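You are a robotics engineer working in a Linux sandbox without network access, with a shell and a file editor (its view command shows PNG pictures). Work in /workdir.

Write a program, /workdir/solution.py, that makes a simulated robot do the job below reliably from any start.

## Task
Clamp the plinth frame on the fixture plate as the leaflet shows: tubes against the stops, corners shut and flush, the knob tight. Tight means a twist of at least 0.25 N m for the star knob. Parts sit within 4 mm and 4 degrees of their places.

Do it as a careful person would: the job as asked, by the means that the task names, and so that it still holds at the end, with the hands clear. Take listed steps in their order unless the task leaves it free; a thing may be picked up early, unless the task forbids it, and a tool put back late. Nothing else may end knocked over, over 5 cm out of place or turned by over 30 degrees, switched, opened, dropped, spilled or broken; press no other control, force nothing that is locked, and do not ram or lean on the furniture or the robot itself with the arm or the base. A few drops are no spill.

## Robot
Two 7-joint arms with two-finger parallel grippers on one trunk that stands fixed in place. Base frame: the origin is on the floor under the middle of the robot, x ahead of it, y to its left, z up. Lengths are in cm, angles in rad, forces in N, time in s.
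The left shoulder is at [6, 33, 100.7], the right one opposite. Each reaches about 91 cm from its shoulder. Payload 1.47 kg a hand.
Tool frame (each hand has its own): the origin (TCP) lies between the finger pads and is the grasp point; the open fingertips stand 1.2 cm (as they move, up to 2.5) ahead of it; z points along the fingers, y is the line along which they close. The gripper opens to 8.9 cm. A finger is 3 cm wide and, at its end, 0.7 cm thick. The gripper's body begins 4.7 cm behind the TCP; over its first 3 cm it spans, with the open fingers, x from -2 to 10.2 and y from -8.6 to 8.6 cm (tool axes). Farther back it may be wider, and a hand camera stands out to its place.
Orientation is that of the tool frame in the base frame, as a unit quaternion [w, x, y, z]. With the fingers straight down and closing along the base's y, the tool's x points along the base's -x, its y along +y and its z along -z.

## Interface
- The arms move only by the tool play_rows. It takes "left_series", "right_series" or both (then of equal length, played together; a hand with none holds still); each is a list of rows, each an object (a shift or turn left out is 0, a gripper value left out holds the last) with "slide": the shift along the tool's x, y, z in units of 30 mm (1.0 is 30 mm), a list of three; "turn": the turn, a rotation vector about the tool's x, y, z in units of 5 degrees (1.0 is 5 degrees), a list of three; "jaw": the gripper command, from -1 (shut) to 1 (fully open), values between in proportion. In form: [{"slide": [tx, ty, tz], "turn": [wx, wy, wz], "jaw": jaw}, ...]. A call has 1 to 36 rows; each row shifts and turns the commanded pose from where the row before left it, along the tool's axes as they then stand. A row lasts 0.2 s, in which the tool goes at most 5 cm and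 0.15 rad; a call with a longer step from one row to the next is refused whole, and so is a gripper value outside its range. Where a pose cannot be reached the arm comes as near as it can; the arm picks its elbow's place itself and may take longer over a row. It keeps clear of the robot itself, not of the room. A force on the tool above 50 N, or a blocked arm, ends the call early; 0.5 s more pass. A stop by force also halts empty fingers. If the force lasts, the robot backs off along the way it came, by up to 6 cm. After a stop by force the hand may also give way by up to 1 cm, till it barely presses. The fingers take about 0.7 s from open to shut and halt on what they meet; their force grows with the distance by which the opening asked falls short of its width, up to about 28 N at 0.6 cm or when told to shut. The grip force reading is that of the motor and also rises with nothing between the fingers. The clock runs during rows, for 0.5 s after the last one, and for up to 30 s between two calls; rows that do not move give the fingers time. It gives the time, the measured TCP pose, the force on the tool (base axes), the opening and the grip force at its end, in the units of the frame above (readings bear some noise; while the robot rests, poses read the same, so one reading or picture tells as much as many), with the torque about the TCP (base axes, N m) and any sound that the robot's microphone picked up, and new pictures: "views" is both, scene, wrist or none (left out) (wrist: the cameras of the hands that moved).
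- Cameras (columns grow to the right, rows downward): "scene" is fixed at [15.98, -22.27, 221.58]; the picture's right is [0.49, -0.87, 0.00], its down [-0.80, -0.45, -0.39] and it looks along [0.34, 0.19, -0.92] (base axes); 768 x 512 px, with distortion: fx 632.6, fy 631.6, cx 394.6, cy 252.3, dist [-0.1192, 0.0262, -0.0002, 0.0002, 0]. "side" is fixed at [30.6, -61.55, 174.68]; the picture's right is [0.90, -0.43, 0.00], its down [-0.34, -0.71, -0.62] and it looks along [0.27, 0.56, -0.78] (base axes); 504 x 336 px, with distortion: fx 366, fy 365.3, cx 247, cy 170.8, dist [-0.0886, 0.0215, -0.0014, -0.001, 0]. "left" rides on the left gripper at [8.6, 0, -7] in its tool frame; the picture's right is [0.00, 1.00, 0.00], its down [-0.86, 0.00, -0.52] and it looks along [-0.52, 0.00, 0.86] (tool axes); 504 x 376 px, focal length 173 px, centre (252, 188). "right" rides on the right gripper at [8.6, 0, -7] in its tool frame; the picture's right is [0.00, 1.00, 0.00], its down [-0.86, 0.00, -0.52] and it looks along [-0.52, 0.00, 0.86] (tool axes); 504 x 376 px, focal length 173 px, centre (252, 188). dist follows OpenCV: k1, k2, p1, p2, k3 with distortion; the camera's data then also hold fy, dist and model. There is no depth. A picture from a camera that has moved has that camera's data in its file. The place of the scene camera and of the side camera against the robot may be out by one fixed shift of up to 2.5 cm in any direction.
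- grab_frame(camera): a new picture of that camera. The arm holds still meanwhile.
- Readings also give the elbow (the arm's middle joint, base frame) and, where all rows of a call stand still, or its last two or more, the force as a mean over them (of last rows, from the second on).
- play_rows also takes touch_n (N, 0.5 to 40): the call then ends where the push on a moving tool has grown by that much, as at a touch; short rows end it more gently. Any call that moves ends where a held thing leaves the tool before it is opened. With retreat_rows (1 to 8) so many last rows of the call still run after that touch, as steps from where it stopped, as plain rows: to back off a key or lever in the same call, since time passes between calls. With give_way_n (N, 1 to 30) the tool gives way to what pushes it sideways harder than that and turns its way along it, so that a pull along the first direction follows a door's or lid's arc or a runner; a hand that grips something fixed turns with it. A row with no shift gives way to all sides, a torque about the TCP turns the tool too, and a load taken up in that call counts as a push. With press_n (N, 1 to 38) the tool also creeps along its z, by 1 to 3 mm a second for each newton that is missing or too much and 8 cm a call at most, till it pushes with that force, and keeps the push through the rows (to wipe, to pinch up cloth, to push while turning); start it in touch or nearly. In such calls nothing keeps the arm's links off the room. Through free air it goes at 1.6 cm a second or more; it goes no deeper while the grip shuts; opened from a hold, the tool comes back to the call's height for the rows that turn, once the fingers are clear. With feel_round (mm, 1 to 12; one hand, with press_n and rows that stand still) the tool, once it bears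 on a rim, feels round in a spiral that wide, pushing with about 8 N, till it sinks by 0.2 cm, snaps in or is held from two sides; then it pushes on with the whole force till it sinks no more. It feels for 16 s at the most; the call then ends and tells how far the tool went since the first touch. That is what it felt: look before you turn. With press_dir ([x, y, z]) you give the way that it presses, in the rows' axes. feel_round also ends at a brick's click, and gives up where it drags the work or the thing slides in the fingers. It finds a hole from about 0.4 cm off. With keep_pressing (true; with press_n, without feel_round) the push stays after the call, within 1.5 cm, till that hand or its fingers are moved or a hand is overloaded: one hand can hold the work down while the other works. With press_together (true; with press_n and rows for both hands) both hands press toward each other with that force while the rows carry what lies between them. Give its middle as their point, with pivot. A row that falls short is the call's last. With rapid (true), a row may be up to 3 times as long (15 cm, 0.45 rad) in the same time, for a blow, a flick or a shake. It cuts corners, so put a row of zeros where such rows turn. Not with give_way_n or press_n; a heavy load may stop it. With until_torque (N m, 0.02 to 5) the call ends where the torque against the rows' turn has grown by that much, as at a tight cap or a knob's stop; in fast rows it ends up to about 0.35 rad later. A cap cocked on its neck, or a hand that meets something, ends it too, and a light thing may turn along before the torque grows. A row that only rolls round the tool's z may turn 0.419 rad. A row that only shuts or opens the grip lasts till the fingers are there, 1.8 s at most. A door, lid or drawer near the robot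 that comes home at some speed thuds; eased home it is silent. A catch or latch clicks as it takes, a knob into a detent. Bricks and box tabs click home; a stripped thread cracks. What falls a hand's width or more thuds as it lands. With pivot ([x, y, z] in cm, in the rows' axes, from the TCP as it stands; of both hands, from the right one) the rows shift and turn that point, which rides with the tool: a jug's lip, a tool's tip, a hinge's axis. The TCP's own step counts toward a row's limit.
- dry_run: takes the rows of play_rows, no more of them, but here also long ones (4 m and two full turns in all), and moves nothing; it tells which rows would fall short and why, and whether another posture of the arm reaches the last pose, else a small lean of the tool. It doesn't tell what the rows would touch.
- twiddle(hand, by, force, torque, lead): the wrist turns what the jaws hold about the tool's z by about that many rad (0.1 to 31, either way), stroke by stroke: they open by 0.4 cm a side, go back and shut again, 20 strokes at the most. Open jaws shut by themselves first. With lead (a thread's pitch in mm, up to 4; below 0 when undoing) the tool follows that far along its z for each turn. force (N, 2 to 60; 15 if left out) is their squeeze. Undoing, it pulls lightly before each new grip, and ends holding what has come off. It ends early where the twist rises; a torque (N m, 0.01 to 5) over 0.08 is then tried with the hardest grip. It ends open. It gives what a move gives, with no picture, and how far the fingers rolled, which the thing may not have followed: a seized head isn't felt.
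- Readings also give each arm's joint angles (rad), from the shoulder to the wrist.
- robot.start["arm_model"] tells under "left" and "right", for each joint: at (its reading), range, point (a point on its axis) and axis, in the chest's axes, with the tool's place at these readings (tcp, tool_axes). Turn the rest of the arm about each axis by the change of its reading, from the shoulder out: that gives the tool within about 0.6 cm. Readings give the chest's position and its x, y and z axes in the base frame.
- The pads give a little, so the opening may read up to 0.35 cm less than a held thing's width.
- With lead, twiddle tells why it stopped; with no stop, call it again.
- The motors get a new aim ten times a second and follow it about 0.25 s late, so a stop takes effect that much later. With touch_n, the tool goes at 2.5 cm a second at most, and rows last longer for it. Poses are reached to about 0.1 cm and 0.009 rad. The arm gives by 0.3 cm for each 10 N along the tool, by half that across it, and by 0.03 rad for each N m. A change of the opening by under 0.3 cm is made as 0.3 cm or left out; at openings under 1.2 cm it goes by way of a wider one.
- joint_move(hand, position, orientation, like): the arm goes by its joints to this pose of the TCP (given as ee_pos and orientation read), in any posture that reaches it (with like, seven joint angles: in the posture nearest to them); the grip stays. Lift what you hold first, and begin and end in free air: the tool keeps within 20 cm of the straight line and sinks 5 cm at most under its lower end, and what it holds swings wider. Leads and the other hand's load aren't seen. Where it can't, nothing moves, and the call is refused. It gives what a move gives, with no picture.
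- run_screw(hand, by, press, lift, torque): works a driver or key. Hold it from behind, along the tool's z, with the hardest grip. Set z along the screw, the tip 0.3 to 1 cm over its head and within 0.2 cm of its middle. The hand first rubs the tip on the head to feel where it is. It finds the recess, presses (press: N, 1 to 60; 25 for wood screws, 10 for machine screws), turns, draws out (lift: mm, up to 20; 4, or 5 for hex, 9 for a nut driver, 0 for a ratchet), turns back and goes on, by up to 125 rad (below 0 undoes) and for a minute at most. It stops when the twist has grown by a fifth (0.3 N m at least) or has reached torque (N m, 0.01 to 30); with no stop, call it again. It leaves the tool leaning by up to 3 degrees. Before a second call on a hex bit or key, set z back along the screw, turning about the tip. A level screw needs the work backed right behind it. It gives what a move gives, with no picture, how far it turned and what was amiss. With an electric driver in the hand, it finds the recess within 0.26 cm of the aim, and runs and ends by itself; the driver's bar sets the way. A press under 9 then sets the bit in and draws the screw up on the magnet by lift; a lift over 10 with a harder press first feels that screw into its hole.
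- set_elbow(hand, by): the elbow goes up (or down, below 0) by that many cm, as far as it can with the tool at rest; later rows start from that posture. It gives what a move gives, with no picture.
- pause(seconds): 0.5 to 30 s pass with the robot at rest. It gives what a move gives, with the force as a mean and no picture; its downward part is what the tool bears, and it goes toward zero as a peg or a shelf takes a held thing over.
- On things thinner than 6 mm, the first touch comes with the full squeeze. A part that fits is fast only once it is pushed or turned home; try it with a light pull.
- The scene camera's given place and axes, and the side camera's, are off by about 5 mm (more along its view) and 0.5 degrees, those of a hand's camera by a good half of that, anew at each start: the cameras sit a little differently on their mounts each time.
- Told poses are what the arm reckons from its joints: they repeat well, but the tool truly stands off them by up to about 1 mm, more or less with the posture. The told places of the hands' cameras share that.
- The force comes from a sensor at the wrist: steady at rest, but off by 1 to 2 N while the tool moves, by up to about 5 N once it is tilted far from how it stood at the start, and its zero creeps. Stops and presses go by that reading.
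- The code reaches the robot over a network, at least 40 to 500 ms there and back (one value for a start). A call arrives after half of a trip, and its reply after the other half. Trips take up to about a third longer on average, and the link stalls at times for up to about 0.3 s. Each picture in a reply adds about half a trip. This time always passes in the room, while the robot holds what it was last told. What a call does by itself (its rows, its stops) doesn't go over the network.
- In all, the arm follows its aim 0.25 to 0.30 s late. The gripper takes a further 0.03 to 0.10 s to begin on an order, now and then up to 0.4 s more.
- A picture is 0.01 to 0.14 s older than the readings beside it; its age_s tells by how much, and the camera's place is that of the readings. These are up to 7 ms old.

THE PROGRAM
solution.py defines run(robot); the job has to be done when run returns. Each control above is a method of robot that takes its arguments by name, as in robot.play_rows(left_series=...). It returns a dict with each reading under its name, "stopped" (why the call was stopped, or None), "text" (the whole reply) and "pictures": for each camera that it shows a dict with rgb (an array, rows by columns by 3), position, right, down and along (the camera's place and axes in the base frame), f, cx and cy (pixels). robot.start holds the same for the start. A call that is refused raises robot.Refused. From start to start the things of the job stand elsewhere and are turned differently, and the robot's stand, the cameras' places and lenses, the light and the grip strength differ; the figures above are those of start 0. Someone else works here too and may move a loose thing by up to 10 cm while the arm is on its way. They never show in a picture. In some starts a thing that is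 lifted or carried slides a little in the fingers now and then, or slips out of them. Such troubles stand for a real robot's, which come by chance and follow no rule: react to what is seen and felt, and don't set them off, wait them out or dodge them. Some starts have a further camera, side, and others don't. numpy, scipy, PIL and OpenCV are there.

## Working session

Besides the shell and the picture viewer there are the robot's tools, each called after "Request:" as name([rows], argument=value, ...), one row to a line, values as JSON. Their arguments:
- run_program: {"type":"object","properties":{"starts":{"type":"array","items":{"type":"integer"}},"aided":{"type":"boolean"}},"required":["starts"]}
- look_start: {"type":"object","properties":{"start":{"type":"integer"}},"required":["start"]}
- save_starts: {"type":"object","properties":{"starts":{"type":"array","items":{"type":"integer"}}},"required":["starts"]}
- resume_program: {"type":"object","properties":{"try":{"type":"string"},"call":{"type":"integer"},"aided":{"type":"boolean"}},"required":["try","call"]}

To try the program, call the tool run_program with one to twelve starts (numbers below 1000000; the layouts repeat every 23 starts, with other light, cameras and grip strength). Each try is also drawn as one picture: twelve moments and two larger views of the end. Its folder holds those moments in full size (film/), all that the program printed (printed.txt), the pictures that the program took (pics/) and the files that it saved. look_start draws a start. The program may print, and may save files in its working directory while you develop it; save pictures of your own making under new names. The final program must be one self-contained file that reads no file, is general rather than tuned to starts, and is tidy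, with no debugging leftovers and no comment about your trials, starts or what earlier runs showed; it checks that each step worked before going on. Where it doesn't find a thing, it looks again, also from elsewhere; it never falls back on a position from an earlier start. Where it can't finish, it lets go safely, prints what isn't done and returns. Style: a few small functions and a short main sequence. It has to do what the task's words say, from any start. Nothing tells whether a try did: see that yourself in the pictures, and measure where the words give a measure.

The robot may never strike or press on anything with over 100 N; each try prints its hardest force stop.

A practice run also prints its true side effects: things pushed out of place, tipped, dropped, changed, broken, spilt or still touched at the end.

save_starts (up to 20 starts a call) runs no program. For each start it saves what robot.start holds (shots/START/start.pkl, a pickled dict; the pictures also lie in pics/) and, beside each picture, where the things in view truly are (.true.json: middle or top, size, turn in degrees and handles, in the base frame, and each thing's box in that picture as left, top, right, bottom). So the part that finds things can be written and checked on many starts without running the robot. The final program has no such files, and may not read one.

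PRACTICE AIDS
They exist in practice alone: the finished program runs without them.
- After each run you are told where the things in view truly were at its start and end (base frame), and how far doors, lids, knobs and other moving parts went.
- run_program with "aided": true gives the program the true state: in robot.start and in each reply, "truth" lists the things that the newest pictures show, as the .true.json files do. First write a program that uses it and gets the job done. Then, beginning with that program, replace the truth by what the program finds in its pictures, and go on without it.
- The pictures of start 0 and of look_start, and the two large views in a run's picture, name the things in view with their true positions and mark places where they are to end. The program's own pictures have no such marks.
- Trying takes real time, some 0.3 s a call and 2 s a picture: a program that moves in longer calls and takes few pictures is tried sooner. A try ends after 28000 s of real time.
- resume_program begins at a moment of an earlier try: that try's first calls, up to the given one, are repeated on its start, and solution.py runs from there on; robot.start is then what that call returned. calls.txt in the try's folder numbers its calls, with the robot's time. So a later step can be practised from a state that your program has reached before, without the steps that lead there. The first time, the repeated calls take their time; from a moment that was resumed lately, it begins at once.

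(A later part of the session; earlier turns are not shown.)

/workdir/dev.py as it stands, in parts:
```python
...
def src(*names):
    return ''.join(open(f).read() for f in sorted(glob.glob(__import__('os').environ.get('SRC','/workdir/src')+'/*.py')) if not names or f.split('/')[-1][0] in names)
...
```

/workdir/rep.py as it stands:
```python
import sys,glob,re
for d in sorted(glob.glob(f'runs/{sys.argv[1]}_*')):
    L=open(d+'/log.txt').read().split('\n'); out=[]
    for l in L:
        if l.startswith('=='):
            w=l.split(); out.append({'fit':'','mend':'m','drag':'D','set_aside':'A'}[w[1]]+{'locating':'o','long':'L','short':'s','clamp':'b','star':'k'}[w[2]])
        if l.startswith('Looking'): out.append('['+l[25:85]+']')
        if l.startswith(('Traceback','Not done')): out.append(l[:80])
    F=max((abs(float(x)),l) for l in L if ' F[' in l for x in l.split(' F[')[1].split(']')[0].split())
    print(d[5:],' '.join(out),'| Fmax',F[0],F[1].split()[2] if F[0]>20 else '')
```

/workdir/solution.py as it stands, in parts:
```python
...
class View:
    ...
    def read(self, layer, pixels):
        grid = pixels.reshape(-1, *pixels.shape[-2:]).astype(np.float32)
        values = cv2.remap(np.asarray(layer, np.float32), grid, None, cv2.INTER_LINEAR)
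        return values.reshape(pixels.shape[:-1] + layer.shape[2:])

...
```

Request:
run_program(starts=[131,132,133,134,135,136,137,138,139,140], aided=true)

```text
start 131: the program ran to its end; ended at 999 s after 369 calls; force stops 0; side effects: none; picture: runs/033_start131/film.png
truly, at the start (base frame, cm): locating stop middle [69.0, -21.0, 76.9], turned -97.0 degrees; locating stop middle [73.0, -12.2, 76.5], turned -23.0 degrees; locating stop middle [70.1, -32.9, 76.5], turned 29.0 degrees; locating stop middle [73.8, -27.3, 76.9], turned -97.0 degrees; long tube middle [58.1, 23.5, 75.0], turned -9.0 degrees; short tube middle [55.6, 40.8, 75.0], turned 65.0 degrees; short tube middle [68.0, 39.5, 75.0], turned 3.0 degrees; long tube middle [73.1, 33.2, 75.0], turned 0.0 degrees; clamp bar middle [63.0, -11.6, 74.6], turned 90.0 degrees; star knob middle [54.7, -23.6, 75.3], turned 71.0 degrees; square stop rack middle [71.4, -24.1, 75.2], turned -97.0 degrees; push cap middle [55.5, 47.5, 74.8], turned -90.0 degrees; bending lever middle [60.7, 53.5, 76.2], turned 0.0 degrees; ball handle middle [61.5, 47.0, 76.5], turned -90.0 degrees
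truly, at the end (base frame, cm): locating stop middle [69.0, 13.5, 78.5], turned -81.0 degrees; locating stop middle [64.0, -6.5, 78.5], turned 36.0 degrees; locating stop middle [64.0, 18.5, 78.5], turned 81.0 degrees; locating stop middle [69.0, -1.5, 78.5], turned -71.0 degrees; long tube middle [56.5, 6.0, 79.0], turned -90.0 degrees; short tube middle [61.6, 16.3, 79.0], turned 0.0 degrees; short tube middle [61.6, -4.3, 79.0], turned 0.0 degrees; long tube middle [66.8, 5.9, 79.0], turned -90.0 degrees; clamp bar middle [61.6, 6.0, 80.6], turned 90.0 degrees; star knob middle [61.5, 6.0, 82.5], turned 49.0 degrees; ball handle middle [61.5, 47.0, 76.5], turned -90.0 degrees; push cap middle [55.5, 47.5, 74.8], turned -90.0 degrees; bending lever middle [60.7, 53.5, 76.2], turned 0.0 degrees; tall stop middle [73.5, 46.0, 77.3], turned -90.0 degrees; short stop rack middle [71.0, 46.0, 75.0], turned -90.0 degrees; square stop rack middle [71.4, -24.1, 75.2], turned -98.0 degrees
The frame is clamped.

start 132: the program ran to its end; ended at 1105 s after 447 calls; force stops 0; side effects: none; picture: runs/033_start132/film.png
truly, at the start (base frame, cm): locating stop middle [67.0, -17.9, 76.9], turned -88.0 degrees; locating stop middle [82.6, -21.6, 76.5], turned -32.0 degrees; locating stop middle [67.2, -23.5, 76.9], turned -88.0 degrees; locating stop middle [61.2, -30.3, 76.5], turned 111.0 degrees; long tube middle [62.1, 22.1, 75.0], turned 3.0 degrees; short tube middle [58.1, 41.3, 75.0], turned -2.0 degrees; short tube middle [86.4, 40.4, 75.0], turned -62.0 degrees; long tube middle [55.9, 31.0, 75.0], turned 15.0 degrees; clamp bar middle [46.7, -0.3, 74.6], turned -64.0 degrees; star knob middle [45.2, -8.6, 75.3], turned -28.0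 degrees
truly, at the end (base frame, cm): locating stop middle [69.0, 13.5, 78.5], turned -75.0 degrees; locating stop middle [64.0, -6.5, 78.5], turned -24.0 degrees; locating stop middle [69.0, -1.5, 78.5], turned -64.0 degrees; locating stop middle [64.0, 18.5, 78.5], turned 148.0 degrees; long tube middle [56.5, 6.1, 79.0], turned -90.0 degrees; short tube middle [61.6, 16.3, 79.0], turned 0.0 degrees; short tube middle [61.6, -4.3, 79.0], turned 0.0 degrees; long tube middle [66.8, 6.0, 79.0], turned -90.0 degrees; clamp bar middle [61.5, 6.0, 80.6], turned -90.0 degrees; star knob middle [61.5, 6.0, 82.5], turned -59.0 degrees; ball handle middle [61.5, 47.0, 76.5], turned -90.0 degrees; push cap middle [55.5, 47.5, 74.8], turned -90.0 degrees; angle stop middle [68.5, 46.0, 76.5], turned -90.0 degrees; bending lever middle [60.7, 53.5, 76.2], turned 0.0 degrees; tall stop middle [73.5, 46.0, 77.3], turned -90.0 degrees; short stop rack middle [71.0, 46.0, 75.0], turned -90.0 degrees
Looking again, since the short tube is no longer where it was.
The frame is clamped.

start 133: the program ran to its end; ended at 826 s after 301 calls; force stops 0; side effects: none; picture: runs/033_start133/film.png
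truly, at the start (base frame, cm): locating stop middle [64.7, -18.0, 76.5], turned -85.0 degrees; locating stop middle [84.5, -16.8, 76.5], turned 64.0 degrees; locating stop middle [67.7, -30.7, 76.9], turned -102.0 degrees; locating stop middle [87.2, -25.8, 76.5], turned -29.0 degrees; long tube middle [57.6, 26.4, 75.0], turned -9.0 degrees; short tube middle [47.3, 41.6, 75.0], turned -99.0 degrees; short tube middle [80.0, 36.6, 75.0], turned 176.0 degrees; long tube middle [65.6, 32.0, 75.0], turned 0.0 degrees; clamp bar middle [45.0, -19.1, 74.6], turned 159.0 degrees; star knob middle [65.7, -11.6, 75.3], turned -155.0 degrees
truly, at the end (base frame, cm): locating stop middle [69.0, -1.5, 78.5], turned -66.0 degrees; locating stop middle [64.0, -6.5, 78.5], turned 37.0 degrees; locating stop middle [69.0, 13.5, 78.5], turned -79.0 degrees; locating stop middle [64.0, 18.5, 78.5], turned 14.0 degrees; long tube middle [56.5, 6.1, 79.0], turned -90.0 degrees; short tube middle [61.6, 16.3, 79.0], turned 180.0 degrees; short tube middle [61.6, -4.2, 79.0], turned 180.0 degrees; long tube middle [66.8, 6.0, 79.0], turned -90.0 degrees; clamp bar middle [61.6, 6.0, 80.6], turned -90.0 degrees; star knob middle [61.5, 6.0, 82.5], turned 126.0 degrees; ball handle middle [61.5, 47.0, 76.5], turned -90.0 degrees; push cap middle [55.5, 47.5, 74.8], turned -90.0 degrees; angle stop middle [68.5, 46.0, 76.5], turned -90.0 degrees; bending lever middle [60.7, 53.5, 76.2], turned 0.0 degrees; tall stop middle [73.5, 46.0, 77.3], turned -90.0 degrees; short stop rack middle [71.0, 46.0, 75.0], turned -90.0 degrees
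The frame is clamped.

start 134: the program ran to its end; ended at 1268 s after 510 calls; force stops 0; side effects: none; picture: runs/033_start134/film.png
truly, at the start (base frame, cm): locating stop middle [58.2, -25.5, 76.9], turned -92.0 degrees; locating stop middle [74.4, -9.1, 76.5], turned 170.0 degrees; locating stop middle [78.2, -26.8, 76.5], turned 58.0 degrees; locating stop middle [63.5, -31.3, 76.9], turned -92.0 degrees; long tube middle [57.9, 27.2, 75.0], turned -177.0 degrees; short tube middle [61.0, 39.6, 75.0], turned -178.0 degrees; short tube middle [76.7, 39.4, 75.0], turned 16.0 degrees; long tube middle [54.5, 32.7, 75.0], turned 6.0 degrees; clamp bar middle [55.8, -14.2, 74.6], turned -79.0 degrees; star knob middle [40.9, -18.4, 75.3], turned -124.0 degrees; square stop rack middle [60.9, -28.4, 75.2], turned -92.0 degrees; push cap middle [55.5, 47.5, 74.8], turned -90.0 degrees
truly, at the end (base frame, cm): locating stop middle [69.0, -1.5, 78.5], turned -69.0 degrees; locating stop middle [64.0, -6.5, 78.5], turned -166.0 degrees; locating stop middle [64.0, 18.5, 78.5], turned 96.0 degrees; locating stop middle [69.0, 13.5, 78.5], turned -66.0 degrees; long tube middle [56.5, 6.0, 79.0], turned 90.0 degrees; short tube middle [61.6, 16.3, 79.0], turned 180.0 degrees; short tube middle [61.6, -4.3, 79.0], turned 0.0 degrees; long tube middle [66.8, 6.0, 79.0], turned -90.0 degrees; clamp bar middle [61.5, 6.0, 80.6], turned -90.0 degrees; star knob middle [61.5, 6.0, 82.5], turned -117.0 degrees; ball handle middle [61.5, 47.0, 76.5], turned -90.0 degrees; push cap middle [55.5, 47.5, 74.8], turned -90.0 degrees; angle stop middle [68.5, 46.0, 76.5], turned -90.0 degrees; bending lever middle [60.7, 53.5, 76.2], turned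 0.0 degrees; tall stop middle [73.5, 46.0, 77.3], turned -90.0 degrees; square stop rack middle [60.9, -28.4, 75.2], turned -92.0 degrees
Looking again, since the right hand stopped short (the held thing left the tool).
Looking again, since the right hand stopped short (the held thing left the tool).
Looking again, since the left hand stopped short (the held thing left the tool).
Looking again, since the short tube is no longer where it was.
Looking again, since the left hand stopped short (the held thing left the tool).
Looking again, since the left hand stopped short (the held thing left the tool).
The frame is clamped.

start 135: the program ran to its end; ended at 879 s after 328 calls; force stops 0; side effects: none; picture: runs/033_start135/film.png
truly, at the start (base frame, cm): locating stop middle [63.8, -18.3, 76.9], turned -79.0 degrees; locating stop middle [70.1, -11.3, 76.5], turned 50.0 degrees; locating stop middle [73.4, -31.5, 76.5], turned -26.0 degrees; locating stop middle [79.8, -19.5, 76.5], turned 15.0 degrees; long tube middle [53.4, 25.6, 75.0], turned -179.0 degrees; short tube middle [50.6, 40.5, 75.0], turned 31.0 degrees; short tube middle [75.8, 39.1, 75.0], turned -170.0 degrees; long tube middle [63.1, 31.2, 75.0], turned -4.0 degrees; clamp bar middle [51.3, -11.7, 74.6], turned 78.0 degrees; star knob middle [54.9, -24.4, 75.3], turned -136.0 degrees; push cap middle [55.5, 47.5, 74.8], turned -90.0 degrees; ball handle middle [61.5, 47.0, 76.5], turned -90.0 degrees; square stop rack middle [67.1, -20.5, 75.2], turned -79.0 degrees; angle stop middle [68.5, 46.0, 76.5], turned -90.0 degrees; tall stop middle [73.5, 46.0, 77.3], turned -90.0 degrees; short stop rack middle [71.0, 46.0, 75.0], turned -90.0 degrees
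truly, at the end (base frame, cm): locating stop middle [69.0, -1.5, 78.5], turned -66.0 degrees; locating stop middle [64.0, -6.5, 78.5], turned -11.0 degrees; locating stop middle [64.0, 18.5, 78.5], turned 26.0 degrees; locating stop middle [69.0, 13.5, 78.5], turned 34.0 degrees; long tube middle [56.5, 6.0, 79.0], turned 90.0 degrees; short tube middle [61.6, 16.3, 79.0], turned 0.0 degrees; short tube middle [61.6, -4.3, 79.0], turned -180.0 degrees; long tube middle [66.8, 5.9, 79.0], turned -90.0 degrees; clamp bar middle [61.5, 6.0, 80.6], turned 90.0 degrees; star knob middle [61.5, 6.0, 82.5], turned -111.0 degrees; ball handle middle [61.5, 47.0, 76.5], turned -90.0 degrees; push cap middle [55.5, 47.5, 74.8], turned -90.0 degrees; angle stop middle [68.5, 46.0, 76.5], turned -90.0 degrees; bending lever middle [60.7, 53.5, 76.2], turned 0.0 degrees; tall stop middle [73.5, 46.0, 77.3], turned -90.0 degrees; short stop rack middle [71.0, 46.0, 75.0], turned -90.0 degrees
The frame is clamped.

start 136: the program ran to its end; ended at 1041 s after 357 calls; force stops 0; side effects: none; picture: runs/033_start136/film.png
truly, at the start (base frame, cm): locating stop middle [68.3, -15.4, 76.5], turned -85.0 degrees; locating stop middle [64.0, -10.7, 76.5], turned -58.0 degrees; locating stop middle [60.7, -31.1, 76.9], turned -85.0 degrees; locating stop middle [81.3, -24.9, 76.5], turned -63.0 degrees; long tube middle [55.9, 26.6, 75.0], turned -3.0 degrees; short tube middle [51.1, 35.1, 75.0], turned 0.0 degrees; short tube middle [69.0, 38.4, 75.0], turned 3.0 degrees; long tube middle [75.0, 33.0, 75.0], turned 3.0 degrees; clamp bar middle [40.1, -6.6, 74.6], turned 5.0 degrees; star knob middle [57.1, -10.7, 75.3], turned -146.0 degrees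; square stop rack middle [63.3, -28.1, 75.2], turned -85.0 degrees; push cap middle [55.5, 47.5, 74.8], turned -90.0 degrees
truly, at the end (base frame, cm): locating stop middle [69.0, 13.5, 78.5], turned -63.0 degrees; locating stop middle [64.0, -6.5, 78.5], turned -114.0 degrees; locating stop middle [69.0, -1.5, 78.5], turned -60.0 degrees; locating stop middle [64.0, 18.5, 78.5], turned -27.0 degrees; long tube middle [56.4, 6.0, 79.0], turned -90.0 degrees; short tube middle [61.6, 16.3, 79.0], turned 0.0 degrees; short tube middle [61.6, -4.3, 79.0], turned 0.0 degrees; long tube middle [66.8, 5.9, 79.0], turned -90.0 degrees; clamp bar middle [61.4, 5.9, 80.6], turned 88.0 degrees; star knob middle [61.5, 6.0, 82.5], turned -120.0 degrees; ball handle middle [61.5, 47.0, 76.5], turned -90.0 degrees; push cap middle [55.5, 47.5, 74.8], turned -90.0 degrees; angle stop middle [68.5, 46.0, 76.5], turned -90.0 degrees; bending lever middle [60.7, 53.5, 76.2], turned 0.0 degrees; tall stop middle [73.5, 46.0, 77.3], turned -90.0 degrees; square stop rack middle [63.2, -28.1, 75.2], turned -85.0 degrees
The frame is clamped.

start 137: the program ran to its end; ended at 1150 s after 464 calls; force stops 0; side effects: none; picture: runs/033_start137/film.png
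truly, at the start (base frame, cm): locating stop middle [66.6, -19.9, 76.9], turned -97.0 degrees; locating stop middle [89.0, -20.0, 76.5], turned 17.0 degrees; locating stop middle [64.5, -32.4, 76.5], turned 23.0 degrees; locating stop middle [77.7, -16.9, 76.5], turned 82.0 degrees; long tube middle [54.7, 26.4, 75.0], turned -4.0 degrees; short tube middle [69.9, 38.9, 75.0], turned -20.0 degrees; short tube middle [91.6, 35.6, 75.0], turned 76.0 degrees; long tube middle [64.8, 31.5, 75.0], turned 1.0 degrees; clamp bar middle [62.8, -11.8, 74.6], turned -86.0 degrees; star knob middle [42.3, -18.3, 75.3], turned -75.0 degrees; push cap middle [55.5, 47.5, 74.8], turned -90.0 degrees; ball handle middle [61.5, 47.0, 76.5], turned -90.0 degrees
truly, at the end (base frame, cm): locating stop middle [69.0, 13.5, 78.5], turned -82.0 degrees; locating stop middle [64.0, -6.5, 78.5], turned 11.0 degrees; locating stop middle [69.0, -1.5, 78.5], turned 56.0 degrees; locating stop middle [64.0, 18.5, 78.5], turned 64.0 degrees; long tube middle [56.5, 6.1, 79.0], turned -90.0 degrees; short tube middle [61.6, 16.3, 79.0], turned 0.0 degrees; short tube middle [61.6, -4.3, 79.0], turned 0.0 degrees; long tube middle [66.8, 6.0, 79.0], turned -90.0 degrees; clamp bar middle [61.6, 6.0, 80.6], turned -90.0 degrees; star knob middle [61.5, 6.0, 82.5], turned -55.0 degrees; ball handle middle [61.5, 47.0, 76.5], turned -90.0 degrees; push cap middle [55.5, 47.5, 74.8], turned -90.0 degrees; angle stop middle [68.5, 46.0, 76.5], turned -90.0 degrees; bending lever middle [60.7, 53.5, 76.2], turned 0.0 degrees; tall stop middle [73.5, 46.0, 77.3], turned -90.0 degrees; short stop rack middle [71.0, 46.0, 75.0], turned -90.0 degrees
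Looking again, since the short tube is no longer where it was.
The frame is clamped.

start 138: the program ran to its end; ended at 781 s after 290 calls; force stops 0; side effects: none; picture: runs/033_start138/film.png
truly, at the start (base frame, cm): locating stop middle [61.4, -11.2, 76.5], turned 46.0 degrees; locating stop middle [72.0, -22.8, 76.9], turned -95.0 degrees; locating stop middle [65.9, -27.9, 76.9], turned -95.0 degrees; locating stop middle [84.1, -29.3, 76.5], turned 5.0 degrees; long tube middle [56.8, 27.3, 75.0], turned 5.0 degrees; short tube middle [57.0, 40.8, 75.0], turned -171.0 degrees; short tube middle [83.6, 33.7, 75.0], turned -162.0 degrees; long tube middle [59.7, 35.3, 75.0], turned -5.0 degrees; clamp bar middle [63.1, -34.0, 74.6], turned 88.0 degrees; star knob middle [54.1, -14.8, 75.3], turned 35.0 degrees
truly, at the end (base frame, cm): locating stop middle [64.0, 18.5, 78.5], turned 120.0 degrees; locating stop middle [69.0, 13.5, 78.5], turned -80.0 degrees; locating stop middle [69.0, -1.5, 78.5], turned -76.0 degrees; locating stop middle [64.0, -6.5, 78.5], turned 38.0 degrees; long tube middle [56.5, 5.8, 79.0], turned -90.0 degrees; short tube middle [61.6, 16.3, 79.0], turned 180.0 degrees; short tube middle [61.6, -4.3, 79.0], turned -180.0 degrees; long tube middle [66.8, 6.0, 79.0], turned -90.0 degrees; clamp bar middle [61.5, 6.1, 80.6], turned 90.0 degrees; star knob middle [61.5, 6.0, 82.5], turned -2.0 degrees; ball handle middle [61.5, 47.0, 76.5], turned -90.0 degrees; push cap middle [55.5, 47.5, 74.8], turned -90.0 degrees; angle stop middle [68.5, 46.0, 76.5], turned -90.0 degrees; bending lever middle [60.7, 53.5, 76.2], turned 0.0 degrees; tall stop middle [73.5, 46.0, 77.3], turned -90.0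 degrees; short stop rack middle [71.0, 46.0, 75.0], turned -90.0 degrees
Looking again, since the fingers missed the short tube.
The frame is clamped.

start 139: the program ran to its end; ended at 1176 s after 438 calls; force stops 0; side effects: none; picture: runs/033_start139/film.png
truly, at the start (base frame, cm): locating stop middle [69.1, -21.0, 76.9], turned -90.0 degrees; locating stop middle [61.5, -14.7, 76.5], turned -34.0 degrees; locating stop middle [69.1, -26.6, 76.9], turned -90.0 degrees; locating stop middle [80.9, -26.6, 76.5], turned 33.0 degrees; long tube middle [60.9, 25.8, 75.0], turned -6.0 degrees; short tube middle [54.5, 37.7, 75.0], turned 8.0 degrees; short tube middle [82.1, 33.7, 75.0], turned -127.0 degrees; long tube middle [64.9, 33.2, 75.0], turned -2.0 degrees; clamp bar middle [43.8, -11.5, 74.6], turned 3.0 degrees; star knob middle [51.9, -11.1, 75.3], turned 61.0 degrees
truly, at the end (base frame, cm): locating stop middle [64.0, -6.5, 78.5], turned -79.0 degrees; locating stop middle [69.0, -1.5, 78.5], turned -21.0 degrees; locating stop middle [69.0, 13.5, 78.5], turned -66.0 degrees; locating stop middle [64.0, 18.5, 78.5], turned 70.0 degrees; long tube middle [66.8, 5.9, 79.0], turned -90.0 degrees; short tube middle [61.6, 16.3, 79.0], turned 0.0 degrees; short tube middle [61.6, -4.3, 79.0], turned 180.0 degrees; long tube middle [56.5, 6.1, 79.0], turned -90.0 degrees; clamp bar middle [61.5, 6.0, 80.6], turned 90.0 degrees; star knob middle [61.5, 6.0, 82.5], turned 61.0 degrees; ball handle middle [61.5, 47.0, 76.5], turned -90.0 degrees; push cap middle [55.5, 47.5, 74.8], turned -90.0 degrees; angle stop middle [68.5, 46.0, 76.5], turned -90.0 degrees; bending lever middle [60.7, 53.5, 76.2], turned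 0.0 degrees; tall stop middle [73.5, 46.0, 77.3], turned -90.0 degrees; short stop rack middle [71.0, 46.0, 75.0], turned -90.0 degrees
Looking again, since the clamp bar is no longer where it was.
Looking again, since the left hand stopped short (the held thing left the tool).
The frame is clamped.

start 140: the program ran to its end; ended at 1054 s after 402 calls; force stops 0; side effects: none; picture: runs/033_start140/film.png
truly, at the start (base frame, cm): locating stop middle [68.1, -12.8, 76.5], turned 5.0 degrees; locating stop middle [81.7, -23.5, 75.3], turned -87.0 degrees; locating stop middle [59.4, -30.7, 76.5], turned -86.0 degrees; locating stop middle [85.8, -27.2, 76.5], turned 143.0 degrees; long tube middle [60.8, 27.3, 75.0], turned 174.0 degrees; short tube middle [42.6, 37.0, 75.0], turned 154.0 degrees; short tube middle [73.5, 38.3, 75.0], turned -22.0 degrees; long tube middle [65.0, 32.0, 75.0], turned 0.0 degrees; clamp bar middle [45.4, 0.6, 74.6], turned 111.0 degrees; star knob middle [60.7, -22.7, 75.3], turned -99.0 degrees; push cap middle [55.5, 47.5, 74.8], turned -90.0 degrees; ball handle middle [61.5, 47.0, 76.5], turned -90.0 degrees; square stop rack middle [72.0, -23.5, 75.2], turned -90.0 degrees
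truly, at the end (base frame, cm): locating stop middle [69.0, 13.5, 78.5], turned -16.0 degrees; locating stop middle [64.0, -6.5, 78.5], turned -104.0 degrees; locating stop middle [69.0, -1.5, 78.5], turned -61.0 degrees; locating stop middle [64.0, 18.5, 78.5], turned 169.0 degrees; long tube middle [56.5, 6.1, 79.0], turned 90.0 degrees; short tube middle [61.6, 16.3, 79.0], turned -180.0 degrees; short tube middle [61.6, -4.3, 79.0], turned 0.0 degrees; long tube middle [66.8, 5.9, 79.0], turned -90.0 degrees; clamp bar middle [61.5, 6.1, 80.6], turned 90.0 degrees; star knob middle [61.5, 6.0, 82.5], turned -115.0 degrees; ball handle middle [61.5, 47.0, 76.5], turned -90.0 degrees; push cap middle [55.5, 47.5, 74.8], turned -90.0 degrees; angle stop middle [68.5, 46.0, 76.5], turned -90.0 degrees; bending lever middle [60.7, 53.5, 76.2], turned 0.0 degrees; tall stop middle [73.5, 46.0, 77.3], turned -90.0 degrees; short stop rack middle [71.0, 46.0, 75.0], turned -90.0 degrees
The frame is clamped.
```

```bash
cd /workdir; python3 rep.py 033 | cut -c1-200; diff <(python3 -c "
from dev import *
print(src()+open('log.py').read(),end='')") solution.py && echo current
```

```text
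033_start131 o o o o L mL mL s ms s ms DL L Db b k mk | Fmax 8.7 
033_start132 o o o o L mL mL s ms Ds [short tube is no longer where it was.] Ds s ms DL L mL Db b k | Fmax 16.4 
033_start133 o o o o L mL s ms ms ms s ms L mL b k | Fmax 4.2 
033_start134 o o o [right hand stopped short (the held thing left the tool).] o [right hand stopped short (the held thing left the tool).] o o L mL mL s ms s [left hand stopped short (the held thing l
033_start135 o o o o L mL s ms Ds s ms ms L b k mk | Fmax 8.9 
033_start136 o o o o L s ms As s ms L mL mL b Dk k | Fmax 7.5 
033_start137 o o o o L mL mL Ds s [short tube is no longer where it was.] s ms ms Ds s ms ms L Db b k | Fmax 10.1 
033_start138 o o o o L s ms Ds [fingers missed the short tube.] s ms L b k | Fmax 4.5 
033_start139 o o o o L s ms ms Ds s ms L mL b [clamp bar is no longer where it was.] b [left hand stopped short (the held thing left the tool).] b Dk k | Fmax 10.8 
033_start140 o o o Ao o L mL mL s ms As s ms L Db b k | Fmax 8.5 
current
```

Request:
run_program(starts=[141,142,143,144,145,146,147,148,149,150,151,152], aided=true)

```text
start 141: the program ran to its end; ended at 870 s after 293 calls; force stops 0; side effects: none; picture: runs/034_start141/film.png
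truly, at the start (base frame, cm): locating stop middle [69.2, -20.7, 76.9], turned -90.0 degrees; locating stop middle [73.0, -12.6, 76.5], turned 92.0 degrees; locating stop middle [69.2, -26.3, 76.9], turned -90.0 degrees; locating stop middle [80.2, -21.8, 76.5], turned -83.0 degrees; long tube middle [49.8, 26.1, 75.0], turned -176.0 degrees; short tube middle [54.7, 40.5, 75.0], turned -58.0 degrees; short tube middle [78.4, 39.5, 75.0], turned 175.0 degrees; long tube middle [66.4, 31.2, 75.0], turned 0.0 degrees; clamp bar middle [48.8, -19.6, 74.6], turned -163.0 degrees; star knob middle [56.9, -19.2, 75.3], turned -127.0 degrees; square stop rack middle [72.0, -23.5, 75.2], turned -90.0 degrees; push cap middle [55.5, 47.5, 74.8], turned -90.0 degrees; ball handle middle [61.5, 47.0, 76.5], turned -90.0 degrees
truly, at the end (base frame, cm): locating stop middle [69.0, 13.5, 78.5], turned -68.0 degrees; locating stop middle [64.0, -6.5, 78.5], turned 58.0 degrees; locating stop middle [69.0, -1.5, 78.5], turned -66.0 degrees; locating stop middle [64.0, 18.5, 78.5], turned -42.0 degrees; long tube middle [56.4, 6.0, 79.0], turned 90.0 degrees; short tube middle [61.6, 16.3, 79.0], turned 0.0 degrees; short tube middle [61.6, -4.3, 79.0], turned -180.0 degrees; long tube middle [66.8, 6.0, 79.0], turned -90.0 degrees; clamp bar middle [61.6, 6.0, 80.6], turned -90.0 degrees; star knob middle [61.5, 6.0, 82.5], turned -106.0 degrees; ball handle middle [61.5, 47.0, 76.5], turned -90.0 degrees; push cap middle [55.5, 47.5, 74.8], turned -90.0 degrees; angle stop middle [68.5, 46.0, 76.5], turned -90.0 degrees; bending lever middle [60.7, 53.5, 76.2], turned 0.0 degrees; tall stop middle [73.5, 46.0, 77.3], turned -90.0 degrees; short stop rack middle [71.0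, 46.0, 75.0], turned -90.0 degrees
The frame is clamped.

start 142: the program ran to its end; ended at 1167 s after 389 calls; force stops 0; side effects: none; picture: runs/034_start142/film.png
truly, at the start (base frame, cm): locating stop middle [69.2, -15.7, 76.9], turned -90.0 degrees; locating stop middle [85.2, -21.7, 76.5], turned -52.0 degrees; locating stop middle [69.2, -21.3, 76.9], turned -90.0 degrees; locating stop middle [73.6, -29.2, 75.2], turned -1.0 degrees; long tube middle [56.0, 28.8, 75.0], turned 171.0 degrees; short tube middle [65.1, 44.7, 75.0], turned 10.0 degrees; short tube middle [84.4, 45.0, 75.0], turned -82.0 degrees; long tube middle [66.6, 37.7, 75.0], turned -3.0 degrees; clamp bar middle [53.1, -16.8, 74.6], turned 151.0 degrees; star knob middle [61.5, -12.8, 75.3], turned 72.0 degrees
truly, at the end (base frame, cm): locating stop middle [69.0, 18.5, 78.5], turned -63.0 degrees; locating stop middle [64.0, 23.5, 78.5], turned -12.0 degrees; locating stop middle [69.0, 3.5, 78.5], turned -66.0 degrees; locating stop middle [64.0, -1.5, 78.5], turned 180.0 degrees; long tube middle [56.5, 11.0, 79.0], turned 90.0 degrees; short tube middle [61.6, 21.3, 79.0], turned 0.0 degrees; short tube middle [61.6, 0.7, 79.0], turned 0.0 degrees; long tube middle [66.8, 10.9, 79.0], turned -90.0 degrees; clamp bar middle [61.6, 10.9, 80.6], turned 90.0 degrees; star knob middle [61.5, 11.0, 82.5], turned 62.0 degrees; ball handle middle [61.5, 52.0, 76.5], turned -90.0 degrees; push cap middle [55.5, 52.5, 74.8], turned -90.0 degrees; angle stop middle [68.5, 51.0, 76.5], turned -90.0 degrees; tall stop middle [73.5, 51.0, 77.3], turned -90.0 degrees; short stop rack middle [71.0, 51.0, 75.0], turned -90.0 degrees; bending lever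 middle [60.7, 58.5, 76.2], turned 0.0 degrees
The frame is clamped.

start 143: the program ran to its end; ended at 1071 s after 387 calls; force stops 0; side effects: none; picture: runs/034_start143/film.png
truly, at the start (base frame, cm): locating stop middle [69.2, -20.7, 76.9], turned -90.0 degrees; locating stop middle [69.1, -11.4, 76.5], turned -22.0 degrees; locating stop middle [69.2, -26.3, 76.9], turned -90.0 degrees; locating stop middle [82.8, -32.2, 76.5], turned 129.0 degrees; long tube middle [62.8, 24.0, 75.0], turned 6.0 degrees; short tube middle [48.5, 38.6, 75.0], turned -16.0 degrees; short tube middle [90.6, 36.5, 75.0], turned 38.0 degrees; long tube middle [64.4, 31.1, 75.0], turned 4.0 degrees; clamp bar middle [55.1, -25.9, 74.6], turned 25.0 degrees; star knob middle [45.4, -13.8, 75.3], turned 20.0 degrees
truly, at the end (base frame, cm): locating stop middle [69.0, -1.5, 78.5], turned -73.0 degrees; locating stop middle [64.0, -6.5, 78.5], turned -80.0 degrees; locating stop middle [69.0, 13.5, 78.5], turned -68.0 degrees; locating stop middle [64.0, 18.5, 78.5], turned -180.0 degrees; long tube middle [56.5, 6.0, 79.0], turned -90.0 degrees; short tube middle [61.6, 16.2, 79.0], turned 0.0 degrees; short tube middle [61.6, -4.3, 79.0], turned 0.0 degrees; long tube middle [66.8, 6.0, 79.0], turned -90.0 degrees; clamp bar middle [61.5, 6.0, 80.6], turned 90.0 degrees; star knob middle [61.5, 6.0, 82.5], turned 3.0 degrees; ball handle middle [61.5, 47.0, 76.5], turned -90.0 degrees; push cap middle [55.5, 47.5, 74.8], turned -90.0 degrees; angle stop middle [68.5, 46.0, 76.5], turned -90.0 degrees; bending lever middle [60.7, 53.5, 76.2], turned 0.0 degrees; tall stop middle [73.5, 46.0, 77.3], turned -90.0 degrees; short stop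 rack middle [71.0, 46.0, 75.0], turned -90.0 degrees
The frame is clamped.

start 144: the program ran to its end; ended at 927 s after 306 calls; force stops 0; side effects: none; picture: runs/034_start144/film.png
truly, at the start (base frame, cm): locating stop middle [69.7, -12.3, 76.5], turned 158.0 degrees; locating stop middle [86.8, -21.5, 76.5], turned -78.0 degrees; locating stop middle [69.2, -26.3, 76.9], turned -90.0 degrees; locating stop middle [81.3, -29.9, 76.5], turned 4.0 degrees; long tube middle [62.3, 26.2, 75.0], turned 5.0 degrees; short tube middle [59.9, 39.2, 75.0], turned 70.0 degrees; short tube middle [89.3, 35.8, 75.0], turned -34.0 degrees; long tube middle [63.9, 31.4, 75.0], turned 3.0 degrees; clamp bar middle [41.2, -19.6, 74.6], turned 62.0 degrees; star knob middle [59.1, -10.7, 75.3], turned -160.0 degrees; push cap middle [55.5, 47.5, 74.8], turned -90.0 degrees; ball handle middle [61.5, 47.0, 76.5], turned -90.0 degrees; square stop rack middle [72.0, -23.5, 75.2], turned -90.0 degrees
truly, at the end (base frame, cm): locating stop middle [64.0, 18.5, 78.5], turned 132.0 degrees; locating stop middle [64.0, -6.5, 78.5], turned -91.0 degrees; locating stop middle [69.0, -1.5, 78.5], turned -63.0 degrees; locating stop middle [69.0, 13.5, 78.5], turned 31.0 degrees; long tube middle [56.5, 6.0, 79.0], turned -90.0 degrees; short tube middle [61.6, 16.3, 79.0], turned 0.0 degrees; short tube middle [61.6, -4.3, 79.0], turned 0.0 degrees; long tube middle [66.8, 5.9, 79.0], turned -90.0 degrees; clamp bar middle [61.6, 5.9, 80.6], turned 90.0 degrees; star knob middle [61.5, 6.0, 82.5], turned 130.0 degrees; ball handle middle [61.5, 47.0, 76.5], turned -90.0 degrees; push cap middle [55.5, 47.5, 74.8], turned -90.0 degrees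; angle stop middle [68.5, 46.0, 76.5], turned -90.0 degrees; bending lever middle [60.7, 53.5, 76.2], turned 0.0 degrees; tall stop middle [73.5, 46.0, 77.3], turned -90.0 degrees; short stop rack middle [71.0, 46.0, 75.0], turned -90.0 degrees
The frame is clamped.

start 145: the program did not end by itself; ended at 555 s after 244 calls; force stops 0; side effects: none; picture: runs/034_start145/film.png
truly, at the start (base frame, cm): locating stop middle [66.0, -12.9, 76.9], turned -77.0 degrees; locating stop middle [71.5, -11.6, 76.9], turned -77.0 degrees; locating stop middle [67.9, -25.6, 76.5], turned -105.0 degrees; locating stop middle [91.0, -23.2, 76.5], turned 80.0 degrees; long tube middle [57.6, 25.7, 75.0], turned -7.0 degrees; short tube middle [48.5, 39.2, 75.0], turned 164.0 degrees; short tube middle [81.7, 38.5, 75.0], turned -142.0 degrees; long tube middle [67.2, 32.0, 75.0], turned 1.0 degrees; clamp bar middle [44.6, -13.2, 74.6], turned 42.0 degrees; star knob middle [55.1, -20.4, 75.3], turned 126.0 degrees; square stop rack middle [69.4, -15.0, 75.2], turned -77.0 degrees; push cap middle [55.5, 47.5, 74.8], turned -90.0 degrees; ball handle middle [61.5, 47.0, 76.5], turned -90.0 degrees
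truly, at the end (base frame, cm): locating stop middle [69.0, 13.5, 78.5], turned -23.0 degrees; locating stop middle [64.0, 18.5, 78.5], turned -131.0 degrees; locating stop middle [69.0, -1.5, 78.5], turned -84.0 degrees; locating stop middle [64.0, -6.5, 78.5], turned 92.0 degrees; long tube middle [66.8, 5.9, 79.0], turned -90.0 degrees; short tube middle [61.5, 16.3, 79.0], turned 180.0 degrees; short tube middle [61.6, -4.3, 79.0], turned -180.0 degrees; long tube middle [59.2, 32.2, 75.0], turned 1.0 degrees; clamp bar middle [44.6, -13.2, 74.6], turned 42.0 degrees; star knob middle [55.1, -20.4, 75.3], turned 126.0 degrees; ball handle middle [61.5, 47.0, 76.5], turned -90.0 degrees; push cap middle [55.5, 47.5, 74.8], turned -90.0 degrees; angle stop middle [68.5, 46.0, 76.5], turned -90.0 degrees; bending lever middle [60.7, 53.5, 76.2], turned 0.0 degrees; tall stop middle [73.5, 46.0, 77.3], turned -90.0 degrees; short stop rack middle [71.0, 46.0, 75.0], turned -90.0 degrees

start 146: the program ran to its end; ended at 1006 s after 336 calls; force stops 0; side effects: none; picture: runs/034_start146/film.png
truly, at the start (base frame, cm): locating stop middle [69.2, -20.7, 76.9], turned -90.0 degrees; locating stop middle [70.3, -14.7, 76.5], turned -166.0 degrees; locating stop middle [77.8, -31.6, 76.5], turned -1.0 degrees; locating stop middle [81.8, -26.8, 76.5], turned 65.0 degrees; long tube middle [53.6, 24.3, 75.0], turned -171.0 degrees; short tube middle [60.5, 40.5, 75.0], turned -2.0 degrees; short tube middle [84.7, 37.7, 75.0], turned 125.0 degrees; long tube middle [58.2, 31.9, 75.0], turned 6.0 degrees; clamp bar middle [59.6, -13.4, 74.6], turned 134.0 degrees; star knob middle [45.3, -18.1, 75.3], turned 3.0 degrees
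truly, at the end (base frame, cm): locating stop middle [69.0, -1.5, 78.5], turned -75.0 degrees; locating stop middle [69.0, 13.5, 78.5], turned -136.0 degrees; locating stop middle [64.0, -6.5, 78.5], turned 0.0 degrees; locating stop middle [64.0, 18.5, 78.5], turned 99.0 degrees; long tube middle [56.5, 5.9, 79.0], turned 90.0 degrees; short tube middle [61.6, 16.3, 79.0], turned 0.0 degrees; short tube middle [61.6, -4.3, 79.0], turned -180.0 degrees; long tube middle [66.8, 6.0, 79.0], turned -90.0 degrees; clamp bar middle [61.6, 5.9, 80.6], turned 90.0 degrees; star knob middle [61.5, 6.0, 82.5], turned -13.0 degrees; ball handle middle [61.5, 47.0, 76.5], turned -90.0 degrees; push cap middle [55.5, 47.5, 74.8], turned -90.0 degrees; angle stop middle [68.5, 46.0, 76.5], turned -90.0 degrees; bending lever middle [60.7, 53.5, 76.2], turned 0.0 degrees; tall stop middle [73.5, 46.0, 77.3], turned -90.0 degrees; short stop rack middle [71.0, 46.0, 75.0], turned -90.0 degrees
The frame is clamped.

start 147: the program did not end by itself; ended at 528 s after 203 calls; force stops 0; side effects: none; picture: runs/034_start147/film.png
truly, at the start (base frame, cm): locating stop middle [67.4, -22.7, 76.9], turned -76.0 degrees; locating stop middle [73.3, -11.8, 76.5], turned -13.0 degrees; locating stop middle [68.8, -28.1, 76.9], turned -76.0 degrees; locating stop middle [90.4, -19.3, 76.5], turned 177.0 degrees; long tube middle [62.2, 24.4, 75.0], turned 5.0 degrees; short tube middle [57.5, 38.2, 75.0], turned 91.0 degrees; short tube middle [92.9, 32.6, 75.0], turned -35.0 degrees; long tube middle [59.2, 31.1, 75.0], turned -2.0 degrees; clamp bar middle [53.1, -12.7, 74.6], turned 74.0 degrees; star knob middle [53.8, -24.7, 75.3], turned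 18.0 degrees
truly, at the end (base frame, cm): locating stop middle [69.0, -1.5, 78.5], turned -60.0 degrees; locating stop middle [64.0, 18.5, 78.5], turned 75.0 degrees; locating stop middle [69.0, 13.5, 78.5], turned -45.0 degrees; locating stop middle [64.0, -6.5, 78.5], turned 176.0 degrees; long tube middle [62.2, 24.4, 75.0], turned 5.0 degrees; short tube middle [60.7, 16.3, 79.0], turned -1.0 degrees; short tube middle [71.3, 32.7, 75.0], turned -34.0 degrees; long tube middle [66.8, 5.9, 79.0], turned -90.0 degrees; clamp bar middle [53.1, -12.7, 74.6], turned 74.0 degrees; star knob middle [53.8, -24.7, 75.3], turned 18.0 degrees; ball handle middle [61.5, 47.0, 76.5], turned -90.0 degrees; push cap middle [55.5, 47.5, 74.8], turned -90.0 degrees; angle stop middle [68.5, 46.0, 76.5], turned -90.0 degrees; bending lever middle [60.7, 53.5, 76.2], turned 0.0 degrees; tall stop middle [73.5, 46.0, 77.3], turned -90.0 degrees; short stop rack middle [71.0, 46.0, 75.0], turned -90.0 degrees

start 148: the program ran to its end; ended at 1074 s after 363 calls; force stops 0; side effects: none; picture: runs/034_start148/film.png
truly, at the start (base frame, cm): locating stop middle [72.4, -11.4, 76.5], turned 7.0 degrees; locating stop middle [83.9, -19.1, 76.5], turned 21.0 degrees; locating stop middle [62.7, -26.2, 76.5], turned -106.0 degrees; locating stop middle [76.7, -34.2, 75.2], turned 180.0 degrees; long tube middle [47.5, 25.2, 75.0], turned -177.0 degrees; short tube middle [44.7, 40.1, 75.0], turned 9.0 degrees; short tube middle [76.9, 40.6, 75.0], turned -4.0 degrees; long tube middle [65.9, 32.4, 75.0], turned 5.0 degrees; clamp bar middle [58.2, -13.4, 74.6], turned -64.0 degrees; star knob middle [45.7, -13.0, 75.3], turned -169.0 degrees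; square stop rack middle [72.0, -23.5, 75.2], turned -90.0 degrees; push cap middle [55.5, 47.5, 74.8], turned -90.0 degrees; ball handle middle [61.5, 47.0, 76.5], turned -90.0 degrees
truly, at the end (base frame, cm): locating stop middle [69.0, 13.5, 78.5], turned -48.0 degrees; locating stop middle [64.0, 18.5, 78.5], turned 20.0 degrees; locating stop middle [69.0, -1.5, 78.5], turned -81.0 degrees; locating stop middle [64.0, -6.5, 78.5], turned 169.0 degrees; long tube middle [56.5, 6.0, 79.0], turned 90.0 degrees; short tube middle [61.6, 16.2, 79.0], turned 0.0 degrees; short tube middle [61.6, -4.3, 79.0], turned 0.0 degrees; long tube middle [66.8, 6.0, 79.0], turned -90.0 degrees; clamp bar middle [61.6, 6.0, 80.6], turned -90.0 degrees; star knob middle [61.5, 6.0, 82.5], turned -166.0 degrees; ball handle middle [61.5, 47.0, 76.5], turned -90.0 degrees; push cap middle [55.5, 47.5, 74.8], turned -90.0 degrees; angle stop middle [68.5, 46.0, 76.5], turned -90.0 degrees; bending lever middle [60.7, 53.5, 76.2], turned 0.0 degrees; tall stop middle [73.5, 46.0, 77.3], turned -90.0 degrees; short stop rack middle [71.0, 46.0, 75.0], turned -90.0 degrees
The frame is clamped.

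start 149: the program ran to its end; ended at 959 s after 306 calls; force stops 0; side effects: none; picture: runs/034_start149/film.png
truly, at the start (base frame, cm): locating stop middle [74.5, -8.7, 75.2], turned -26.0 degrees; locating stop middle [85.3, -20.2, 76.5], turned -135.0 degrees; locating stop middle [67.5, -30.1, 76.5], turned 45.0 degrees; locating stop middle [84.1, -28.5, 76.5], turned -143.0 degrees; long tube middle [41.2, 18.7, 75.0], turned -138.0 degrees; short tube middle [54.7, 40.4, 75.0], turned 12.0 degrees; short tube middle [73.0, 35.7, 75.0], turned 2.0 degrees; long tube middle [65.2, 27.8, 75.0], turned -22.0 degrees; clamp bar middle [54.6, -12.3, 74.6], turned -112.0 degrees; star knob middle [53.5, -23.7, 75.3], turned -8.0 degrees
truly, at the end (base frame, cm): locating stop middle [64.0, -6.5, 78.5], turned -67.0 degrees; locating stop middle [64.0, 18.5, 78.5], turned -111.0 degrees; locating stop middle [69.0, -1.5, 78.5], turned 74.0 degrees; locating stop middle [69.0, 13.5, 78.5], turned -114.0 degrees; long tube middle [56.5, 6.0, 79.0], turned -90.0 degrees; short tube middle [61.6, 16.3, 79.0], turned 0.0 degrees; short tube middle [61.6, -4.3, 79.0], turned 0.0 degrees; long tube middle [66.8, 6.0, 79.0], turned -90.0 degrees; clamp bar middle [61.5, 5.9, 80.6], turned -90.0 degrees; star knob middle [61.5, 6.0, 82.5], turned 3.0 degrees; ball handle middle [61.5, 47.0, 76.5], turned -90.0 degrees; push cap middle [55.5, 47.5, 74.8], turned -90.0 degrees; angle stop middle [68.5, 46.0, 76.5], turned -90.0 degrees; bending lever middle [60.7, 53.5, 76.2], turned 0.0 degrees; tall stop middle [73.5, 46.0, 77.3], turned -90.0 degrees; short stop rack middle [71.0, 46.0, 75.0], turned -90.0 degrees
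The frame is clamped.

start 150: the program ran to its end; ended at 851 s after 289 calls; force stops 0; side effects: none; picture: runs/034_start150/film.png
truly, at the start (base frame, cm): locating stop middle [67.6, -12.9, 76.9], turned -93.0 degrees; locating stop middle [73.2, -13.2, 76.9], turned -93.0 degrees; locating stop middle [68.6, -33.9, 76.5], turned 6.0 degrees; locating stop middle [71.9, -24.6, 76.5], turned -128.0 degrees; long tube middle [54.1, 26.7, 75.0], turned -173.0 degrees; short tube middle [46.0, 35.3, 75.0], turned -99.0 degrees; short tube middle [82.4, 33.6, 75.0], turned -109.0 degrees; long tube middle [65.0, 32.0, 75.0], turned 0.0 degrees; clamp bar middle [44.8, -7.3, 74.6], turned 174.0 degrees; star knob middle [60.4, -27.1, 75.3], turned -177.0 degrees; push cap middle [55.5, 47.5, 74.8], turned -90.0 degrees; ball handle middle [61.5, 47.0, 76.5], turned -90.0 degrees
truly, at the end (base frame, cm): locating stop middle [69.0, 13.5, 78.5], turned -80.0 degrees; locating stop middle [64.0, -6.5, 78.5], turned -74.0 degrees; locating stop middle [69.0, -1.5, 78.5], turned 37.0 degrees; locating stop middle [64.0, 18.5, 78.5], turned -97.0 degrees; long tube middle [66.8, 6.0, 79.0], turned 90.0 degrees; short tube middle [61.6, 16.3, 79.0], turned 180.0 degrees; short tube middle [61.6, -4.3, 79.0], turned -180.0 degrees; long tube middle [56.5, 6.0, 79.0], turned -90.0 degrees; clamp bar middle [61.5, 6.0, 80.6], turned -90.0 degrees; star knob middle [61.5, 6.0, 82.5], turned -179.0 degrees; ball handle middle [61.5, 47.0, 76.5], turned -90.0 degrees; push cap middle [55.5, 47.5, 74.8], turned -90.0 degrees; angle stop middle [68.5, 46.0, 76.5], turned -90.0 degrees; bending lever middle [60.7, 53.5, 76.2], turned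 0.0 degrees; tall stop middle [73.5, 46.0, 77.3], turned -90.0 degrees; short stop rack middle [71.0, 46.0, 75.0], turned -90.0 degrees
The frame is clamped.

start 151: the program ran to its end; ended at 1275 s after 438 calls; force stops 0; side effects: none; picture: runs/034_start151/film.png
truly, at the start (base frame, cm): locating stop middle [74.6, -22.1, 76.9], turned -88.0 degrees; locating stop middle [88.0, -20.7, 75.3], turned 91.0 degrees; locating stop middle [69.2, -18.8, 76.5], turned 89.0 degrees; locating stop middle [77.4, -34.4, 75.3], turned 177.0 degrees; long tube middle [60.2, 26.9, 75.0], turned 7.0 degrees; short tube middle [51.5, 40.0, 75.0], turned 164.0 degrees; short tube middle [77.8, 33.2, 75.0], turned -125.0 degrees; long tube middle [57.0, 32.6, 75.0], turned 2.0 degrees; clamp bar middle [45.5, -22.6, 74.6], turned -146.0 degrees; star knob middle [61.6, -25.7, 75.3], turned -64.0 degrees
truly, at the end (base frame, cm): locating stop middle [69.0, -1.5, 78.5], turned -65.0 degrees; locating stop middle [64.0, -6.5, 78.5], turned 146.0 degrees; locating stop middle [69.0, 13.5, 78.5], turned 100.0 degrees; locating stop middle [64.0, 18.5, 78.5], turned -135.0 degrees; long tube middle [56.5, 5.9, 79.0], turned -90.0 degrees; short tube middle [61.6, 16.3, 79.0], turned 180.0 degrees; short tube middle [61.6, -4.3, 79.0], turned 180.0 degrees; long tube middle [66.8, 6.0, 79.0], turned -90.0 degrees; clamp bar middle [61.5, 6.0, 80.6], turned -90.0 degrees; star knob middle [61.5, 6.0, 82.5], turned -56.0 degrees; ball handle middle [61.5, 47.0, 76.5], turned -90.0 degrees; push cap middle [55.5, 47.5, 74.8], turned -90.0 degrees; angle stop middle [68.5, 46.0, 76.5], turned -90.0 degrees; bending lever middle [60.7, 53.5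, 76.2], turned 0.0 degrees; tall stop middle [73.5, 46.0, 77.3], turned -90.0 degrees; short stop rack middle [71.0, 46.0, 75.0], turned -90.0 degrees
The frame is clamped.

start 152: the program ran to its end; ended at 1487 s after 476 calls; force stops 0; side effects: none; picture: runs/034_start152/film.png
truly, at the start (base frame, cm): locating stop middle [72.6, -13.4, 76.5], turned -24.0 degrees; locating stop middle [74.8, -20.7, 76.9], turned -90.0 degrees; locating stop middle [66.5, -31.7, 76.5], turned 135.0 degrees; locating stop middle [81.1, -27.3, 75.2], turned 102.0 degrees; long tube middle [56.4, 24.5, 75.0], turned -171.0 degrees; short tube middle [44.2, 36.5, 75.0], turned 50.0 degrees; short tube middle [68.0, 35.9, 75.0], turned 12.0 degrees; long tube middle [71.5, 30.8, 75.0], turned -2.0 degrees; clamp bar middle [84.7, -25.5, 74.6], turned -172.0 degrees; star knob middle [60.4, -21.1, 75.3], turned -162.0 degrees; push cap middle [55.5, 47.5, 74.8], turned -90.0 degrees
truly, at the end (base frame, cm): locating stop middle [69.0, -1.5, 78.5], turned -11.0 degrees; locating stop middle [64.0, 18.5, 78.5], turned -58.0 degrees; locating stop middle [69.0, 13.5, 78.5], turned 165.0 degrees; locating stop middle [64.0, -6.5, 78.5], turned 130.0 degrees; long tube middle [56.5, 6.0, 79.0], turned 90.0 degrees; short tube middle [61.6, -4.3, 79.0], turned 0.0 degrees; short tube middle [61.6, 16.3, 79.0], turned 0.0 degrees; long tube middle [66.8, 6.0, 79.0], turned -90.0 degrees; clamp bar middle [61.6, 6.0, 80.6], turned 90.0 degrees; star knob middle [61.5, 6.0, 82.5], turned -175.0 degrees; ball handle middle [61.5, 47.0, 76.5], turned -90.0 degrees; push cap middle [55.5, 47.5, 74.8], turned -90.0 degrees; angle stop middle [68.5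, 46.0, 76.5], turned -90.0 degrees; bending lever middle [60.7, 53.5, 76.2], turned 0.0 degrees; tall stop middle [73.5, 46.0, 77.3], turned -90.0 degrees; short stop rack middle [71.0, 46.0, 75.0], turned -90.0 degrees
Looking again, since the left hand stopped short (the held thing left the tool).
Looking again, since the short tube is no longer where it was.
The frame is clamped.
```

```bash
cd /workdir; for s in 145 147; do d=runs/034_start$s; echo "--- $s"; cat $d/printed.txt | tail -8 | cut -c1-300; tail -3 $d/log.txt | cut -c1-170; tail -3 $d/calls.txt; ls -lt --time-style=full-iso $d | awk '{print $5,$7,$9}' | sed -n 2,9p; done; df -h /workdir /tmp | cat; free -m; du -sh runs
```

```text
--- 145
  SEEN sight long tube score 0.26 moved 0.83 err [7.28 0.14 0.  ] 0.6 tilt 0
Looking again, since the long tube is no longer where it was.
  [518] l survey.inspect.inspect.travel [40.94 22.44 93.51] [-24.7  19.9  -0.3] F[-0.1 -0.1 -0.2] w8.88
241 549.9 s play_rows
242 550.4 s grab_frame
243 554.5 s play_rows
4096 12:40:39.745059822 film
269760 12:36:37.239294096 052_r_survey.sweep.pkl
4096 12:36:37.140612662 pics
303743 12:36:34.477908971 051_r_survey.sweep.pkl
275675 12:36:30.792139703 050_r_survey.sweep.pkl
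274941 12:36:27.657070591 049_r_survey.sweep.pkl
262821 12:36:24.587711900 048_r_survey.sweep.pkl
256565 12:36:17.299798063 047_l_survey.inspect.inspect.pkl
--- 147
  [313] l fit.take.pick_up [60.77 31.   77.02] [-2.1 -9.6  0.1] F[ 0.   0.2 -0.3] w3.19
  [316] l fit.take.pick_up.grip [60.76 31.01 77.02] [-2.1 -9.6  0.1] F[ 0.   0.2 -0.1] w1.99
  [317] l fit.take.go [60.74 31.05 80.07] [-2.1 -9.6  0.1] F[-0.4  0.1 -2.3] w1.99
201 522.5 s play_rows
202 523.0 s grab_frame
203 527.3 s play_rows
4096 12:36:32.185070398 film
228611 12:34:07.735354793 047_r_survey.sweep.pkl
4096 12:34:07.674405875 pics
268294 12:34:05.119010818 046_r_survey.sweep.pkl
230527 12:34:02.285495230 045_r_survey.sweep.pkl
232378 12:33:59.554464614 044_r_survey.sweep.pkl
216837 12:33:53.986619333 043_r_survey.sweep.pkl
274413 12:33:46.437077479 042_l_survey.inspect.inspect.pkl
Filesystem      Size  Used Avail Use% Mounted on
/dev/vda        252G  6.9G   75G   9% /
/dev/vda        252G  6.9G   75G   9% /
               total        used        free      shared  buff/cache   available
Mem:            3984         303        3745          13         119        3680
Swap:              0           0           0
5.3G	runs
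```

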